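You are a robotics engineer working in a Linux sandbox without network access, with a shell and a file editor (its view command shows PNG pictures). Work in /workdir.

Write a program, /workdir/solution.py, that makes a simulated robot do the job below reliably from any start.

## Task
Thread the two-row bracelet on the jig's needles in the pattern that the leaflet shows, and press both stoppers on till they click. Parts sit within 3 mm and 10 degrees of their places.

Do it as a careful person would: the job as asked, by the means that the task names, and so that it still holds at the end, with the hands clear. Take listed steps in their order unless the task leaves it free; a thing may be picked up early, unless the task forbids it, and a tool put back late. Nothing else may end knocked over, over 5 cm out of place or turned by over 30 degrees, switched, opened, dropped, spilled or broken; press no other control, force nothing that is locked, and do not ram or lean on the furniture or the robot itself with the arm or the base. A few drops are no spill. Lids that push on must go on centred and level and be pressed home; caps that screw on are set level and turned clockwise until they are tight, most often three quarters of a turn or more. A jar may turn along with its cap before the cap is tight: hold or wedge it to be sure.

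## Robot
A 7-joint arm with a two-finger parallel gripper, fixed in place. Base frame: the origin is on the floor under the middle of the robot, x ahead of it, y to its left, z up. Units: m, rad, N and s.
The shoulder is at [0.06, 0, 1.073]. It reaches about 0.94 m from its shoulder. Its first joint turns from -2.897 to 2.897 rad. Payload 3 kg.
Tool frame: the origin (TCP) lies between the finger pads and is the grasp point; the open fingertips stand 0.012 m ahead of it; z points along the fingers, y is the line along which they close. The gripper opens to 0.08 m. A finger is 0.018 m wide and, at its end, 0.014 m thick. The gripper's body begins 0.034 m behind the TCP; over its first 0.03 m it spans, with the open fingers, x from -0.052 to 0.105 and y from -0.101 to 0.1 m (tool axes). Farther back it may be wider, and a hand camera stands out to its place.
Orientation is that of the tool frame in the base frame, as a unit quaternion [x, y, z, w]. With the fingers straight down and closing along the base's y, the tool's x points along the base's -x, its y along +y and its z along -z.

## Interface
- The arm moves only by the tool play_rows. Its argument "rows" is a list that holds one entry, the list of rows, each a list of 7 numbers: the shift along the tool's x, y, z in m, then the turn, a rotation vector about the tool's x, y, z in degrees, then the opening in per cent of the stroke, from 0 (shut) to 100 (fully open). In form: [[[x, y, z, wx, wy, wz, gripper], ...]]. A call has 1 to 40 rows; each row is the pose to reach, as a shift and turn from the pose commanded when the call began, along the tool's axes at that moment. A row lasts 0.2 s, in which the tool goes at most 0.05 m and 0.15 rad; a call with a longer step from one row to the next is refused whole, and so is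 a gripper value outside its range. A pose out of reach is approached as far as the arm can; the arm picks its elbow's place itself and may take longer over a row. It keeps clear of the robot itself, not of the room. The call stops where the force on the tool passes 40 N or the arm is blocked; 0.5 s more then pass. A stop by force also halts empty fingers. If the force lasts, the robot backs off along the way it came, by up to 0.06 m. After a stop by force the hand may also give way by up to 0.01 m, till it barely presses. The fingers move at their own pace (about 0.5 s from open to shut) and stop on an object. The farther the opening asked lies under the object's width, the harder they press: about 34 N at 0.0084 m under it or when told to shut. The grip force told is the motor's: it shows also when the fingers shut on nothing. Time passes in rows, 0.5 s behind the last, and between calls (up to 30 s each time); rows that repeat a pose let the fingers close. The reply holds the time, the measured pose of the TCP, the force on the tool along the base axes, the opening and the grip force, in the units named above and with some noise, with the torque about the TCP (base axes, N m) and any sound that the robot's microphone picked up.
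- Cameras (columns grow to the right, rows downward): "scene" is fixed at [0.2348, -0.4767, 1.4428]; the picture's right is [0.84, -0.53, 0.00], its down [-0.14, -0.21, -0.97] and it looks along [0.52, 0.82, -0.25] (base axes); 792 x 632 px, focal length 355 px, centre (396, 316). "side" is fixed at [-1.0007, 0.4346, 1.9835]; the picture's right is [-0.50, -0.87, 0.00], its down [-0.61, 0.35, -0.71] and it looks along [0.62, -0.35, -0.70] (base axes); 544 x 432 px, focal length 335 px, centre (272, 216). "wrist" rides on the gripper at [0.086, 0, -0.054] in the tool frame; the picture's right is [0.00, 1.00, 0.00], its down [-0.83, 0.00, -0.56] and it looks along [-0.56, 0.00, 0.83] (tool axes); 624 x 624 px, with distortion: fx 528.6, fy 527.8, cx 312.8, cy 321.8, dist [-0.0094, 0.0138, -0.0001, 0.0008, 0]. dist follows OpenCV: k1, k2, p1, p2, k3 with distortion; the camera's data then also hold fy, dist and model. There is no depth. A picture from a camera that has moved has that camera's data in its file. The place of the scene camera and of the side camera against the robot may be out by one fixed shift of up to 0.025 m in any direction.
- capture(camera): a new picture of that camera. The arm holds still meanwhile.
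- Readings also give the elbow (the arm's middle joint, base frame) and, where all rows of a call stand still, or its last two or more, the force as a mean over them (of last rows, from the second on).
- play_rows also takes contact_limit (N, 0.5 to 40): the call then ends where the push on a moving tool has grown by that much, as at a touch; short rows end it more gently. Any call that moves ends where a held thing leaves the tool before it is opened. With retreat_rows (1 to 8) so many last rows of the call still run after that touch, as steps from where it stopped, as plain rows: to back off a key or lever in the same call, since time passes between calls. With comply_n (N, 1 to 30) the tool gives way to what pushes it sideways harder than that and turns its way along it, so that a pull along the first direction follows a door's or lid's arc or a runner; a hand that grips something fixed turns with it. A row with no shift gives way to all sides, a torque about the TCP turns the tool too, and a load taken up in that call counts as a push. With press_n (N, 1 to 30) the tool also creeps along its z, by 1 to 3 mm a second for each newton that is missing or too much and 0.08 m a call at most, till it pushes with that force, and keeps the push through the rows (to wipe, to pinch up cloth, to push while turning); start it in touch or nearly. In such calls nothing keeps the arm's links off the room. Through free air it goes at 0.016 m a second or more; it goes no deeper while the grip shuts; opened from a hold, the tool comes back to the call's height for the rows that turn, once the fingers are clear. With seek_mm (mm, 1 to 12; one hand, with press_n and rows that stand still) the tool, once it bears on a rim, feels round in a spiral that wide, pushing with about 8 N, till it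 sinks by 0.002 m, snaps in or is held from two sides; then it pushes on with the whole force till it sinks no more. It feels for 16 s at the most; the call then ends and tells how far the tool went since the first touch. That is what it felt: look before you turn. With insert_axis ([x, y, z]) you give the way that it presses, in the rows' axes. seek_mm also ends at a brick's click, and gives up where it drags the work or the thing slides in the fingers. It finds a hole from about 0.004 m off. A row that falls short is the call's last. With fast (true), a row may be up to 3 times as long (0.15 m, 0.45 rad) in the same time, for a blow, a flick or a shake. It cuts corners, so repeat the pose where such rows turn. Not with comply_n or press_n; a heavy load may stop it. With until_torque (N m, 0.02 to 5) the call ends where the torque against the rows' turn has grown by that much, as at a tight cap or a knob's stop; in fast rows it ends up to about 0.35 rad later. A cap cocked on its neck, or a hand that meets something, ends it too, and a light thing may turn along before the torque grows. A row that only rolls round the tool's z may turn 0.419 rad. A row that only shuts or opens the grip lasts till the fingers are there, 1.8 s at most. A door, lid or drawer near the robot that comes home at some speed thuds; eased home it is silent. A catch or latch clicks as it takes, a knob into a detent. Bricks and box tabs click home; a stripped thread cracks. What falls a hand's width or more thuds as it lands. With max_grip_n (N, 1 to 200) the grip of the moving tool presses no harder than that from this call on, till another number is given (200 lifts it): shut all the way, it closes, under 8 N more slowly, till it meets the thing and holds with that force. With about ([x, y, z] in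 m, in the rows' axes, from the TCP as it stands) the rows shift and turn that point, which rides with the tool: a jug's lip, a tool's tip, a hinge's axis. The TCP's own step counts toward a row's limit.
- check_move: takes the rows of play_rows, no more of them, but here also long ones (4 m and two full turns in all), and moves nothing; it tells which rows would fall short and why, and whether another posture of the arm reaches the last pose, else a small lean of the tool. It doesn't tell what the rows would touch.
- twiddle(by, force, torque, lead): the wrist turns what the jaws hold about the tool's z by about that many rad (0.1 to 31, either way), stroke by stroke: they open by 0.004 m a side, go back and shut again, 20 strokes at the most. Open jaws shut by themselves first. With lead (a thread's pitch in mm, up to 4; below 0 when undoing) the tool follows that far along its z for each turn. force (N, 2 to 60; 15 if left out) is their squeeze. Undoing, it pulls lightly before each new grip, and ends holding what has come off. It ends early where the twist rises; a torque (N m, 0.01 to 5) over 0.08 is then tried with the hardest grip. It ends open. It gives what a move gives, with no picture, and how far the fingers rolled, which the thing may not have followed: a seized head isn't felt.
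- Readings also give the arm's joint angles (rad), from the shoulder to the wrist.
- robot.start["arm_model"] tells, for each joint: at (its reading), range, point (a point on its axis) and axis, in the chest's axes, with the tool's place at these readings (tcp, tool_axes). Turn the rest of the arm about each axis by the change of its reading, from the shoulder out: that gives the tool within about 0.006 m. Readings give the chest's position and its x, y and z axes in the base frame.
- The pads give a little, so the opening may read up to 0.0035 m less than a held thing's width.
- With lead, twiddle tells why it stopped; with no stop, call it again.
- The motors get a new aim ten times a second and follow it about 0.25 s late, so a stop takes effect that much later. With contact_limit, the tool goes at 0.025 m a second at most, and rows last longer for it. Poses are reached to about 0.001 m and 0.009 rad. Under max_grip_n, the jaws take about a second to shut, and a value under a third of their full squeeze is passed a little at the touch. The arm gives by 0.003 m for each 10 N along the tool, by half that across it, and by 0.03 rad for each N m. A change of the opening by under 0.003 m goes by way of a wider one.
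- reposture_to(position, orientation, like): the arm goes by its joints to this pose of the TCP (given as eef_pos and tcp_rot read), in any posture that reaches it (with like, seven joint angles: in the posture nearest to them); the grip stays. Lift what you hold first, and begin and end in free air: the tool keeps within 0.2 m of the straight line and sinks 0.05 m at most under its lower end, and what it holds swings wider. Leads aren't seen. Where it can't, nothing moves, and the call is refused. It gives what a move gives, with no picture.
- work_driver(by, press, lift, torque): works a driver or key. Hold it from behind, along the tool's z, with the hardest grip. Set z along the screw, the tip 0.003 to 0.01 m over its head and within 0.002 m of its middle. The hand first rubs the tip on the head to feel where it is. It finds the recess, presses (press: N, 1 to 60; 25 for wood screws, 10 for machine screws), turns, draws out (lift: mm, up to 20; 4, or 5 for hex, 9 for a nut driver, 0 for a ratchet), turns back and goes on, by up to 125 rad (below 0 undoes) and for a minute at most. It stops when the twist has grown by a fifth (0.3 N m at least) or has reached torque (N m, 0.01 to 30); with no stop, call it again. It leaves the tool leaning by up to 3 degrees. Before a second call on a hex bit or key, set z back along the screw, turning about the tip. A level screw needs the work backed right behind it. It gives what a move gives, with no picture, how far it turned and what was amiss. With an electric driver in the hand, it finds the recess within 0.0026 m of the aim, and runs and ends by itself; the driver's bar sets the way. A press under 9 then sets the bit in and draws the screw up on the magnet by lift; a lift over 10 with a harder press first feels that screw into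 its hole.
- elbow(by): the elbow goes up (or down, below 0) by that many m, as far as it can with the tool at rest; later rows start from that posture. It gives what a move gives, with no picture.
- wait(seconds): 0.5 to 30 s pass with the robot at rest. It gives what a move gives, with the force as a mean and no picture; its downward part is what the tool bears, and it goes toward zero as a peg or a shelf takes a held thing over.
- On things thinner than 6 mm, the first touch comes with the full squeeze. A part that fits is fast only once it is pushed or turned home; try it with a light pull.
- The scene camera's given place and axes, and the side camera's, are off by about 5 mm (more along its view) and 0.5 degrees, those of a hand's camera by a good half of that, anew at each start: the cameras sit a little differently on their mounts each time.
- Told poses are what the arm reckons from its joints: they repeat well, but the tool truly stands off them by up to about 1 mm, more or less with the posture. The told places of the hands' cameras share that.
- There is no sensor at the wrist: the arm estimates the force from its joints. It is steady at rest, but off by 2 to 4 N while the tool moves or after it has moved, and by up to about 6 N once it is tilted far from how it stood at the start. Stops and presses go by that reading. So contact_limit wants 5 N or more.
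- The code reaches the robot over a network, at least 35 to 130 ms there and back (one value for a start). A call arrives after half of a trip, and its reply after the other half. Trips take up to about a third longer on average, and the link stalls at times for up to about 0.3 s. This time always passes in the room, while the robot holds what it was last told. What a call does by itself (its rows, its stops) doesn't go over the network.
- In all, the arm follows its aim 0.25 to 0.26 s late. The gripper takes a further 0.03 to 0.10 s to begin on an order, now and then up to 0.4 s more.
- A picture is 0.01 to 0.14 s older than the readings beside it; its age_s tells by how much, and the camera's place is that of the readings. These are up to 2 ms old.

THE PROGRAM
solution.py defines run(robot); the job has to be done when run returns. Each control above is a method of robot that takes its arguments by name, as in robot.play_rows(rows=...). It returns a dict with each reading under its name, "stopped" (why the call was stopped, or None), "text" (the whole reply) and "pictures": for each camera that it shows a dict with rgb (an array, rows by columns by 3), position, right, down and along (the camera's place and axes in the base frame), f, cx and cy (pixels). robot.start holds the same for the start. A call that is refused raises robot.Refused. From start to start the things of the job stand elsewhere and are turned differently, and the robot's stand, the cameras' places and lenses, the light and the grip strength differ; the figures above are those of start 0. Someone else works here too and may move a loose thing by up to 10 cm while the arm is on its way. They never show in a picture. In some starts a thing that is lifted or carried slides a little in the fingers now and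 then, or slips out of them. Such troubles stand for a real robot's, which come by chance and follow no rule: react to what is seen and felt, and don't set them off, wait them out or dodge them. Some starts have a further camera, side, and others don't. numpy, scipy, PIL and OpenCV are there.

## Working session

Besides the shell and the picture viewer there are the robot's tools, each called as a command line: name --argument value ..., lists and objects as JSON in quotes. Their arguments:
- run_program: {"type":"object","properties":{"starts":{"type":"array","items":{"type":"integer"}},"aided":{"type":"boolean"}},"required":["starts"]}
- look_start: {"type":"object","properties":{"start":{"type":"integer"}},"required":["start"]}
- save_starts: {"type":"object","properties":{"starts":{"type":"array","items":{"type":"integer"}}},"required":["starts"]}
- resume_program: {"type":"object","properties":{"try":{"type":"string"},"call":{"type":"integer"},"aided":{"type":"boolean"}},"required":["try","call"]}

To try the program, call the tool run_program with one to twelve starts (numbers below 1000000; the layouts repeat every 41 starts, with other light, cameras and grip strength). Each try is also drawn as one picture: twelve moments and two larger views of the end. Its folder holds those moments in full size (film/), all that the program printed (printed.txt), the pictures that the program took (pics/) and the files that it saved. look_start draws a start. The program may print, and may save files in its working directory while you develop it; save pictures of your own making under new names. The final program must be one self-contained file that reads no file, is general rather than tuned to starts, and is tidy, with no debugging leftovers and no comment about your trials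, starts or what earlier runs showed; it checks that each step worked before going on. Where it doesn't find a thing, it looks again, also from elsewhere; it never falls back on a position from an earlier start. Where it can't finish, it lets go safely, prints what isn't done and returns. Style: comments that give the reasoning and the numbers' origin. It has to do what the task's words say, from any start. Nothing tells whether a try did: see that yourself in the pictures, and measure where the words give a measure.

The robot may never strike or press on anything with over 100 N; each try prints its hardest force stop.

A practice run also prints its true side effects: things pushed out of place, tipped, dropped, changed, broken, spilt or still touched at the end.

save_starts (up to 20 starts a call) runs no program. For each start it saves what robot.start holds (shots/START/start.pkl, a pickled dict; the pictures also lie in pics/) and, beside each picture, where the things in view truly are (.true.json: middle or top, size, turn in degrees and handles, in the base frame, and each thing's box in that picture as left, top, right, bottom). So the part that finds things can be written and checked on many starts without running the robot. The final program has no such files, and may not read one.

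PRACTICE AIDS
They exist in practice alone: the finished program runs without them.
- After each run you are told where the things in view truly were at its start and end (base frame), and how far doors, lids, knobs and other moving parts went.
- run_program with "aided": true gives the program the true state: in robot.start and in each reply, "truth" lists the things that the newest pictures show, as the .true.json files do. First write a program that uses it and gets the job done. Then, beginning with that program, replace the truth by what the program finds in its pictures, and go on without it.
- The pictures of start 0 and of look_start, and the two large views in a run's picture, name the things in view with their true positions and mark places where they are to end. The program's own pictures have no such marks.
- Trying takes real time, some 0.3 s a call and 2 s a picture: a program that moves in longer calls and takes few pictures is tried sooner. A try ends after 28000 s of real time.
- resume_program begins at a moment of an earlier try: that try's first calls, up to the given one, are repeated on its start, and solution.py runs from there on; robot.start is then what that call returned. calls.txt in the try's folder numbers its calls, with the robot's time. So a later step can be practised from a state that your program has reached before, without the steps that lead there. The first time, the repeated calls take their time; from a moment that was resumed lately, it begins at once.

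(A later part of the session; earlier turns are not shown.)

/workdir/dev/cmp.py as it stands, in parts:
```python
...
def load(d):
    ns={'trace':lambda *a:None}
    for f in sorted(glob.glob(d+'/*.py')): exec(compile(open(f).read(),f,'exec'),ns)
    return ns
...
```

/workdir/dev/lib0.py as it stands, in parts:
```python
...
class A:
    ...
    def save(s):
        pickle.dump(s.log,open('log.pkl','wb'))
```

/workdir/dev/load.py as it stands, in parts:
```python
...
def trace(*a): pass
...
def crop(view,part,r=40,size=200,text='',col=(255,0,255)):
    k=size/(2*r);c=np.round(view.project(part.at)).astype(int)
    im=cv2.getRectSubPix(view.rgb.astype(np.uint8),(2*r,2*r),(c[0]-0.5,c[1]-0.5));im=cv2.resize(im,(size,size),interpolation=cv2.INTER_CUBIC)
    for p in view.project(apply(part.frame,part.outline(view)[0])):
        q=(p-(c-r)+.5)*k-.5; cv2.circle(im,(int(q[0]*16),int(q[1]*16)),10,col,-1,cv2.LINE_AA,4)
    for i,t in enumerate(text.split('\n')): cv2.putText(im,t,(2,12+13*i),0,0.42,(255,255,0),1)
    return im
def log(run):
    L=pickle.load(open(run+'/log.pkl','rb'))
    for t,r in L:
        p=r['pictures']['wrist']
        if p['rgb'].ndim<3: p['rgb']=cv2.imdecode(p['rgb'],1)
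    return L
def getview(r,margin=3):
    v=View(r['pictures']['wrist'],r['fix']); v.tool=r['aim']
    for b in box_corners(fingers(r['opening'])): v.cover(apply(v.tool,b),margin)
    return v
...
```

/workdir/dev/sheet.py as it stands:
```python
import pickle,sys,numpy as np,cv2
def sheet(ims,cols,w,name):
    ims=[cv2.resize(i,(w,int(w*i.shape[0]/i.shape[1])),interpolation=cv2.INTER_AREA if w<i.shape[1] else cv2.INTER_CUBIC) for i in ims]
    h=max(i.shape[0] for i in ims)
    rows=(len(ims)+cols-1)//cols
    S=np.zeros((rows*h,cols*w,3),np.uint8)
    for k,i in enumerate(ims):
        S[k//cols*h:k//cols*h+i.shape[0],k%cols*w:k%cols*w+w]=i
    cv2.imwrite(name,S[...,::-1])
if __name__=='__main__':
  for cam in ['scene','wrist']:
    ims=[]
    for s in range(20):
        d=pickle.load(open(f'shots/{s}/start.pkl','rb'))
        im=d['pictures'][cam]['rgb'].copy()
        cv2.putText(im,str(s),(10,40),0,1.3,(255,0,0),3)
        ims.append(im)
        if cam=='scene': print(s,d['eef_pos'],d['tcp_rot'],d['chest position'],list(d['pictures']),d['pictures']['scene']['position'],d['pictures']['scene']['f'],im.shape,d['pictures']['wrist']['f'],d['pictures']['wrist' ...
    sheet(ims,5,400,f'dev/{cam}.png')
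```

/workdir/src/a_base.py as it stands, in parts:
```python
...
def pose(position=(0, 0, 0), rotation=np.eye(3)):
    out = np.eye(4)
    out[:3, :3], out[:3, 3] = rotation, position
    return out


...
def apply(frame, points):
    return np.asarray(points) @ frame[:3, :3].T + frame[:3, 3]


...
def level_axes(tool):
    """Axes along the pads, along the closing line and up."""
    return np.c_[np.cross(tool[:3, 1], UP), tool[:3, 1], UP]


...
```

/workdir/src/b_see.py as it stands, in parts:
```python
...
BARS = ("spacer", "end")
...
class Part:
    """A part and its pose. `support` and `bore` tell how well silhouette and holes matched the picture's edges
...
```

```bash
cd /workdir; cat > dev/heldtruth.py <<'EOF'
exec(open('dev/load.py').read())
L=log(sys.argv[1]); ims=[]
for i in map(int,sys.argv[3].split(',')):
    t,r=L[i]; v=getview(r,0); ax=level_axes(v.tool)
    near=[x for x in r['truth'] if re.search(sys.argv[2],x['name'])]
    x=min(near,key=lambda x:np.linalg.norm(np.array(x['centre'])-v.tool[:3,3]))
    print(i,t,x['name'],'true-tcp',(np.array(x['centre'])-v.tool[:3,3])@ax*1e3,'abs',x['centre'],'tilt',x.get('tilt'),'yaw',x.get('yaw'),'held',(apply(v.tool,r['held'][:3,3])-v.tool[:3,3])@ax*1e3 if 'held' in r else None)
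    p=Part(sys.argv[4],v.tool@r['held'] if 'held' in r else pose(x['centre']))
    ims.append(crop(v,p,90,400,f'{i} {t}'))
sheet(ims,min(4,len(ims)),400,'dev/a.png')
EOF
python dev/heldtruth.py runs/031_start61 teal 62,63,64,65 teal; cp dev/a.png dev/b.png;  python dev/heldtruth.py runs/031_start61 stopper 158,159,160,161 stopper;  cp dev/a.png dev/c.png; python dev/heldtruth.py runs/031_start61 spacer 75,76,77,78 spacer; python -c "
from PIL import Image
import numpy as np
Image.fromarray(np.vstack([np.array(Image.open('dev/%s.png'%n).convert('RGB')) for n in 'bca'])).save('dev/a.png')"
```

```text
62 teal_look teal barrel bead true-tcp [   8.77  -68.67 -107.73] abs [0.551, 0.629, 0.747] tilt 0 yaw -143.0 held None
63 teal_down teal barrel bead true-tcp [  8.25 -71.22  -9.7 ] abs [0.551, 0.629, 0.747] tilt 0 yaw -143.0 held None
64 teal_shut teal barrel bead true-tcp [  8.24 -71.22  -9.71] abs [0.551, 0.629, 0.747] tilt 0 yaw -143.0 held [ 0.74  0.77 -6.52]
65 above teal barrel bead true-tcp [ -18.21    0.68 -111.73] abs [0.432, 0.203, 0.823] tilt 0 yaw -120.0 held [ 0.74  0.77 -6.52]
75 spacer_look spacer bar true-tcp [  -3.08   -0.4  -111.13] abs [0.594, -0.036, 0.744] tilt 0 yaw 158.0 held None
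76 spacer_down spacer bar true-tcp [  0.33  -0.91 -11.3 ] abs [0.594, -0.036, 0.744] tilt 0 yaw 158.0 held None
77 spacer_shut spacer bar true-tcp [  6.31   0.21 -10.2 ] abs [0.588, -0.037, 0.745] tilt 1 yaw 178.0 held [  3.55   0.93 -10.27]
78 above spacer bar true-tcp [  6.83  -1.18 -10.64] abs [0.433, 0.218, 0.922] tilt 1 yaw 89.0 held [  3.51   0.93 -10.29]Traceback (most recent call last):
  File "/workdir/dev/heldtruth.py", line 6, in <module>
    x=min(near,key=lambda x:np.linalg.norm(np.array(x['centre'])-v.tool[:3,3]))
ValueError: min() iterable argument is empty
```

View /workdir/dev/a.png

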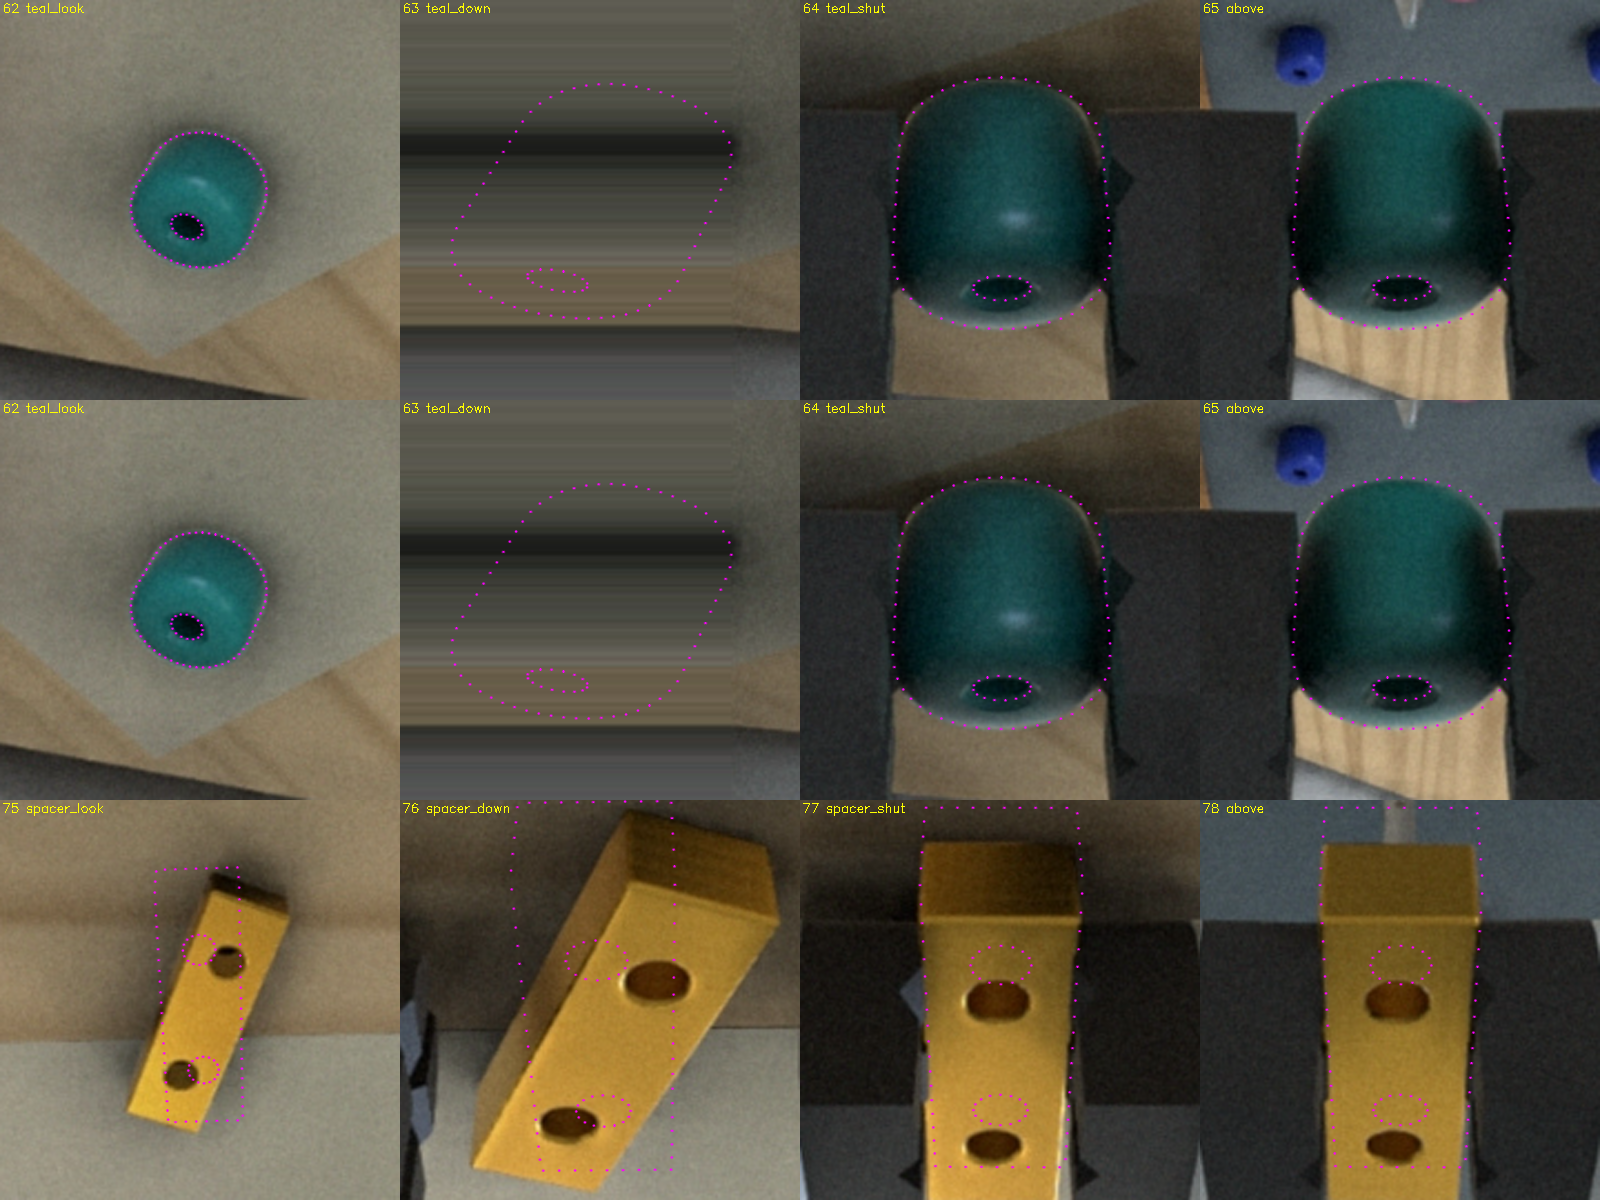

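```bash
cd /workdir; cat > dev/shutstat.py <<'EOF'
exec(open('dev/load.py').read())
rows=[]
for run in sys.argv[1:]:
    try: L=pickle.load(open(run+'/log.pkl','rb'))
    except Exception: continue
    tr=open(run+'/trace.txt').read().split('\n')
    for i,(t,r) in enumerate(L):
        if not t.endswith('_shut') or 'truth' not in r or 'held' not in r: continue
        k=[n for n,l in enumerate(tr) if l.startswith(f'  look {i} ')][0]
        m=re.search(r'moved \[(.*?)\] (\S+) (\S+)',tr[k+1]); mv=np.array(m.group(1).split(),float)
        nxt=[l for l in tr[k+2:k+14]]
        miss=any(l.startswith('MISS') for l in nxt)
        plan=[l for l in tr[:k] if l.startswith('plan ')][-1]
        tool=r['aim']; ax=level_axes(tool); at=apply(tool,r['held'][:3,3])
        def near(r):
            c=[np.array(x['centre']) for x in r['truth'] if np.linalg.norm(np.array(x['centre'])-at)<0.011]
            return c[0] if c else None
        a,b=near(L[i-1][1]),near(r)
        kind=t[:-5]
        big=np.abs(mv[[0,2]]).max()>(1.5 if kind in BARS else 0.8)
        rows.append((kind in BARS,big,miss))
        if big or miss: print(run[5:],i,kind,'moved',mv,m.group(2),m.group(3),'true moved',None if a is None or b is None else (b-a)@ax*1e3,'err',None if b is None else (at-b)@ax*1e3,'MISS' if miss else '',re.search(r'pitch.*aside=\S+',plan).group(0))
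rows=np.array(rows); print(len(rows),rows.sum(0))
EOF
python dev/shutstat.py runs/02[3-9]_* runs/03*
```

```text
023_start10 29 cream moved [-0.   -0.06  0.94] 0.81 0.83 true moved [ 1.   -0.01  1.  ] err [-1.25  1.44  0.32]  pitch=0 skew=0 w=17 aside=0.0
023_start10 118 stopper moved [-0.    0.    1.06] 0.86 0.0 true moved None err None  pitch=0 skew=0 w=14 aside=0.0
023_start12 124 stopper moved [ 0.   -0.    1.27] 0.96 0.0 true moved None err None  pitch=-8 skew=0 w=14 aside=0.0
023_start14 112 stopper moved [0.   0.   0.88] 0.95 0.0 true moved None err None  pitch=0 skew=0 w=14 aside=0.0
023_start8 116 stopper moved [-0.    0.    0.83] 0.96 0.0 true moved None err None  pitch=0 skew=0 w=14 aside=0.0
023_start8 119 stopper moved [0.   0.   0.93] 0.96 0.0 true moved None err None  pitch=0 skew=0 w=14 aside=0.0
024_start17 118 stopper moved [ 0.   -0.    1.03] 0.97 0.0 true moved None err None  pitch=0 skew=0 w=14 aside=0.0
024_start18 113 stopper moved [0.   0.   0.81] 0.96 0.0 true moved [-0.42 -0.91  1.  ] err [-0.47 -0.57 -0.63]  pitch=0 skew=0 w=14 aside=0.0
024_start20 104 end moved [-1.74 -0.01  0.  ] 0.96 0.94 true moved [-1.57  1.59  1.  ] err [-0.06 -1.18 -0.87]  pitch=24 skew=6 w=39 aside=0.0
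024_start20 114 stopper moved [-0.    0.    0.92] 0.89 0.0 true moved None err None  pitch=-16 skew=0 w=14 aside=1.5
024_start21 112 stopper moved [-0.   -0.    1.07] 0.97 0.0 true moved [-0. -1.  1.] err [-0.23  0.51  0.35]  pitch=0 skew=0 w=14 aside=0.0
024_start22 123 stopper moved [0.   0.   1.04] 0.84 0.0 true moved None err None  pitch=0 skew=0 w=14 aside=1.5
025_start24 109 stopper moved [-0.    0.    1.54] 0.98 0.0 true moved None err None  pitch=0 skew=0 w=14 aside=0.0
025_start24 114 stopper moved [0.   0.   1.97] 0.96 0.0 true moved None err None  pitch=0 skew=0 w=14 aside=-3.0
025_start26 111 stopper moved [-0.    0.    0.93] 0.88 0.0 true moved None err None  pitch=0 skew=0 w=14 aside=0.0
026_start0 55 cream moved [-0.    0.08 -0.93] 0.63 0.74 true moved [0.77 0.64 1.  ] err [-0.42  0.09 -1.85]  pitch=24 skew=0 w=17 aside=-1.5
026_start19 115 spacer moved [2.73 0.06 0.  ] 0.92 0.93 true moved [2.99 1.02 0.  ] err [-0.56  0.5   0.21]  pitch=0 skew=-20 w=12 aside=-9.0
026_start24 133 stopper moved [-0.    0.    1.33] 0.97 0.0 true moved None err None  pitch=0 skew=0 w=14 aside=-3.0
026_start24 136 stopper moved [-0.   -0.    1.13] 0.95 0.0 true moved None err None  pitch=0 skew=0 w=14 aside=0.0
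026_start24 187 stopper moved [ 0.   -0.    0.96] 0.9 0.0 true moved None err None  pitch=0 skew=0 w=14 aside=0.0
026_start24 210 stopper moved [-0.    0.    1.92] 0.94 0.0 true moved None err None  pitch=0 skew=0 w=14 aside=0.0
026_start3 116 spacer moved [-2.33 -0.24 -0.  ] 0.9 0.83 true moved [-2.73  0.76  1.  ] err [ 0.29 -0.2  -0.69]  pitch=0 skew=30 w=12 aside=9.0
026_start7 85 orange moved [-0.    0.05  0.96] 0.82 0.59 true moved [0. 1. 1.] err [ 1.05  0.41 -0.28]  pitch=-16 skew=0 w=17 aside=0.0
026_start9 169 stopper moved [0.   0.   0.92] 0.73 0.0 true moved None err None  pitch=16 skew=0 w=14 aside=-1.5
027_start0 149 stopper moved [-0.   -0.    1.05] 0.91 0.0 true moved [ 0. -0.  1.] err [ 0.01  0.77 -0.11]  pitch=0 skew=0 w=14 aside=0.0
027_start0 154 stopper moved [-0.    0.01  1.59] 0.39 0.0 true moved None err None  pitch=0 skew=0 w=14 aside=4.5
027_start19 146 stopper moved [0.   0.   1.08] 0.98 0.0 true moved None err None  pitch=8 skew=0 w=14 aside=0.0
027_start19 151 stopper moved [-0.    0.    1.24] 0.36 0.0 true moved None err None  pitch=-16 skew=0 w=14 aside=1.5
027_start24 27 teal moved [0.   0.02 0.9 ] 0.82 0.95 true moved [-0.36  1.37  1.  ] err [-0.92  1.15  2.57]  pitch=0 skew=0 w=17 aside=0.0
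027_start24 144 stopper moved [0.  0.  1.9] 0.97 0.0 true moved None err None  pitch=0 skew=0 w=14 aside=-3.0
027_start24 149 stopper moved [ 0.   -0.    1.59] 0.96 0.0 true moved None err None  pitch=0 skew=0 w=14 aside=0.0
027_start24 162 stopper moved [-0.   -0.    1.41] 0.93 0.0 true moved None err None  pitch=0 skew=0 w=14 aside=0.0
027_start3 37 end moved [ 4.41 -0.18  0.  ] 0.81 0.79 true moved [ 3.12 -0.54  1.  ] err [ 1.6   0.76 -0.77]  pitch=0 skew=-30 w=14 aside=-9.0
027_start3 157 end moved [-1.58  0.17  0.  ] 0.92 0.9 true moved None err None  pitch=8 skew=20 w=14 aside=4.5
027_start3 167 stopper moved [-0.    0.    1.04] 0.96 0.0 true moved None err None  pitch=0 skew=0 w=14 aside=0.0
027_start7 84 orange moved [ 0.   -0.12  1.07] 0.81 0.5 true moved [0.   1.01 1.  ] err [ 1.6   0.85 -0.36]  pitch=-16 skew=0 w=17 aside=0.0
028_start10 146 spacer moved [3.08 0.31 0.  ] 0.9 0.0 true moved [ 2.22 -0.26  0.  ] err [ 0.35  0.55 -0.18]  pitch=-24 skew=-20 w=12 aside=6.8
028_start20 144 end moved [ 1.87 -0.04 -0.  ] 0.97 0.98 true moved [1.59 1.57 0.  ] err [-0.17  0.3  -0.69]  pitch=24 skew=6 w=39 aside=0.0
028_start20 154 stopper moved [-0.    0.    1.19] 0.88 0.0 true moved None err None  pitch=-8 skew=0 w=14 aside=0.0
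028_start4 77 spacer moved [0.02 0.3  0.  ] 0.61 0.43 true moved [0. 0. 0.] err [ 1.65  0.74 -2.86] MISS pitch=28 skew=0 w=12 aside=-4.5
028_start4 124 spacer moved [-2.38  0.16  0.  ] 0.9 0.91 true moved [-2.24  0.01  0.  ] err [ 0.22 -0.15 -0.15]  pitch=32 skew=-20 w=12 aside=-6.8
028_start7 183 stopper moved [0.   0.   0.86] 0.94 0.0 true moved [-0.71 -0.7   1.  ] err [ 0.46 -0.46 -0.26]  pitch=0 skew=0 w=14 aside=0.0
029_start41 117 stopper moved [-0.    0.    0.87] 0.9 0.0 true moved None err None  pitch=0 skew=0 w=14 aside=0.0
029_start41 122 stopper moved [-0.   -0.01  1.01] 0.42 0.0 true moved None err None MISS pitch=0 skew=0 w=14 aside=4.5
029_start49 110 stopper moved [-0.   -0.    1.18] 0.96 0.0 true moved None err None MISS pitch=0 skew=0 w=14 aside=0.0
030_start43 65 teal moved [-0.   -0.26  1.25] 0.91 0.93 true moved [ 2.12 -0.7   1.  ] err [-2.43  0.81  0.85]  pitch=0 skew=0 w=17 aside=-6.0
030_start43 117 stopper moved [0.   0.   1.05] 0.98 0.0 true moved [-0.08 -1.    1.  ] err [-0.3   0.22 -0.25]  pitch=0 skew=0 w=14 aside=0.0
030_start44 111 stopper moved [ 0.   -0.    1.43] 0.96 0.0 true moved [ 0. -1.  1.] err [-0.03  0.88  0.05]  pitch=0 skew=0 w=14 aside=0.0
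030_start44 116 stopper moved [ 0.   -0.    1.38] 0.93 0.0 true moved [ 0. -0.  1.] err [-0.06  0.56  0.07]  pitch=0 skew=0 w=14 aside=0.0
030_start45 110 stopper moved [0.   0.   0.96] 0.95 0.0 true moved None err None  pitch=0 skew=0 w=14 aside=0.0
030_start45 115 stopper moved [ 0. -0.  1.] 0.89 0.0 true moved None err None  pitch=0 skew=0 w=14 aside=0.0
030_start46 130 stopper moved [ 0.   -0.    1.42] 0.9 0.0 true moved None err None  pitch=0 skew=0 w=14 aside=0.0
030_start46 135 stopper moved [ 0.   -0.    1.21] 0.96 0.0 true moved None err None  pitch=0 skew=0 w=14 aside=0.0
030_start48 114 stopper moved [0.  0.  1.5] 0.96 0.0 true moved None err None  pitch=0 skew=0 w=14 aside=0.0
030_start49 116 stopper moved [ 0.   -0.    1.07] 0.96 0.0 true moved None err None  pitch=0 skew=0 w=14 aside=0.0
030_start50 91 spacer moved [3.12 0.13 0.  ] 0.77 0.77 true moved [0. 0. 1.] err [ 3.64 -0.11  0.41] MISS pitch=-8 skew=30 w=12 aside=4.5
030_start50 113 stopper moved [ 0.   -0.01  1.71] 0.78 0.0 true moved None err None  pitch=0 skew=0 w=14 aside=0.0
030_start50 118 stopper moved [0.   0.   1.08] 0.63 0.0 true moved None err None  pitch=16 skew=0 w=14 aside=0.0
030_start51 104 end moved [ 1.92 -0.02 -0.  ] 0.94 0.81 true moved None err None  pitch=-8 skew=30 w=14 aside=2.3
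030_start51 109 stopper moved [ 0.   -0.    1.54] 0.96 0.0 true moved None err None  pitch=0 skew=0 w=14 aside=0.0
030_start51 114 stopper moved [0.   0.   0.83] 0.96 0.0 true moved None err None  pitch=0 skew=0 w=14 aside=0.0
030_start52 121 stopper moved [ 0.   -0.    1.52] 0.91 0.0 true moved None err None  pitch=0 skew=0 w=14 aside=0.0
030_start52 126 stopper moved [ 0.   -0.    2.23] 0.93 0.0 true moved None err None  pitch=-16 skew=0 w=14 aside=1.5
030_start53 130 stopper moved [0.   0.   1.08] 0.97 0.0 true moved [0. 0. 1.] err [-0.19 -0.68  0.59]  pitch=-8 skew=0 w=14 aside=0.0
031_start54 93 spacer moved [ 2.09 -0.55 -0.  ] 0.71 0.61 true moved [ 1.04 -0.96  1.  ] err [ 0.72 -0.12 -0.71]  pitch=0 skew=10 w=12 aside=9.0
031_start55 122 stopper moved [0.   0.   1.81] 0.96 0.0 true moved None err None  pitch=0 skew=0 w=14 aside=0.0
031_start55 127 stopper moved [0.   0.   1.06] 0.97 0.0 true moved None err None  pitch=0 skew=0 w=14 aside=0.0
031_start57 91 spacer moved [-1.64 -0.25  0.  ] 0.46 0.83 true moved [-2.18 -0.49  0.  ] err [-0.39  0.97  0.38]  pitch=-16 skew=6 w=39 aside=4.5
031_start57 116 stopper moved [ 0.   -0.    1.13] 0.95 0.0 true moved [ 0. -0.  1.] err [-0.28  0.81  0.17]  pitch=0 skew=0 w=14 aside=0.0
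031_start58 117 stopper moved [0. 0. 2.] 0.94 0.0 true moved None err None  pitch=-8 skew=0 w=14 aside=0.0
031_start59 118 stopper moved [ 0.   -0.    1.42] 0.97 0.0 true moved [-0.42 -0.91  2.  ] err [-0.35  0.69 -0.47]  pitch=0 skew=0 w=14 aside=0.0
031_start60 130 stopper moved [ 0.   -0.    1.39] 0.97 0.0 true moved [ 0. -0.  1.] err [-0.65  0.66 -0.06]  pitch=8 skew=0 w=14 aside=0.0
031_start61 64 teal moved [-0.   -0.06  1.8 ] 0.8 0.87 true moved None err None MISS pitch=-8 skew=0 w=17 aside=0.0
031_start61 77 spacer moved [ 2.4   0.11 -0.  ] 0.5 0.11 true moved [5.98 1.11 1.  ] err [-2.76  0.72 -0.07] MISS pitch=0 skew=20 w=12 aside=0.0
031_start61 160 stopper moved [0.   0.01 1.89] 0.9 0.0 true moved None err None MISS pitch=-8 skew=0 w=14 aside=0.0
031_start62 89 spacer moved [ 0.51 -0.25 -0.  ] 0.6 0.84 true moved [0.98 1.02 0.  ] err [-0.21 -0.01  0.26] MISS pitch=0 skew=-6 w=39 aside=3.0
031_start62 128 stopper moved [0.   0.   1.24] 0.73 0.0 true moved None err None  pitch=16 skew=0 w=14 aside=0.0
031_start63 131 stopper moved [ 0.   -0.    0.91] 0.84 0.0 true moved [ 0. -0.  1.] err [-0.68  0.78  0.35]  pitch=0 skew=0 w=14 aside=1.5
031_start63 136 stopper moved [ 0.   -0.    1.43] 0.78 0.0 true moved [ 0. -0.  1.] err [-0.57  0.06  1.1 ]  pitch=0 skew=0 w=14 aside=6.0
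031_start65 111 stopper moved [0.   0.01 0.96] 0.96 0.0 true moved None err None  pitch=0 skew=0 w=14 aside=0.0
031_start65 116 stopper moved [0.   0.   0.87] 0.97 0.0 true moved None err None  pitch=0 skew=0 w=14 aside=-3.0
1186 [364  79   8]
```

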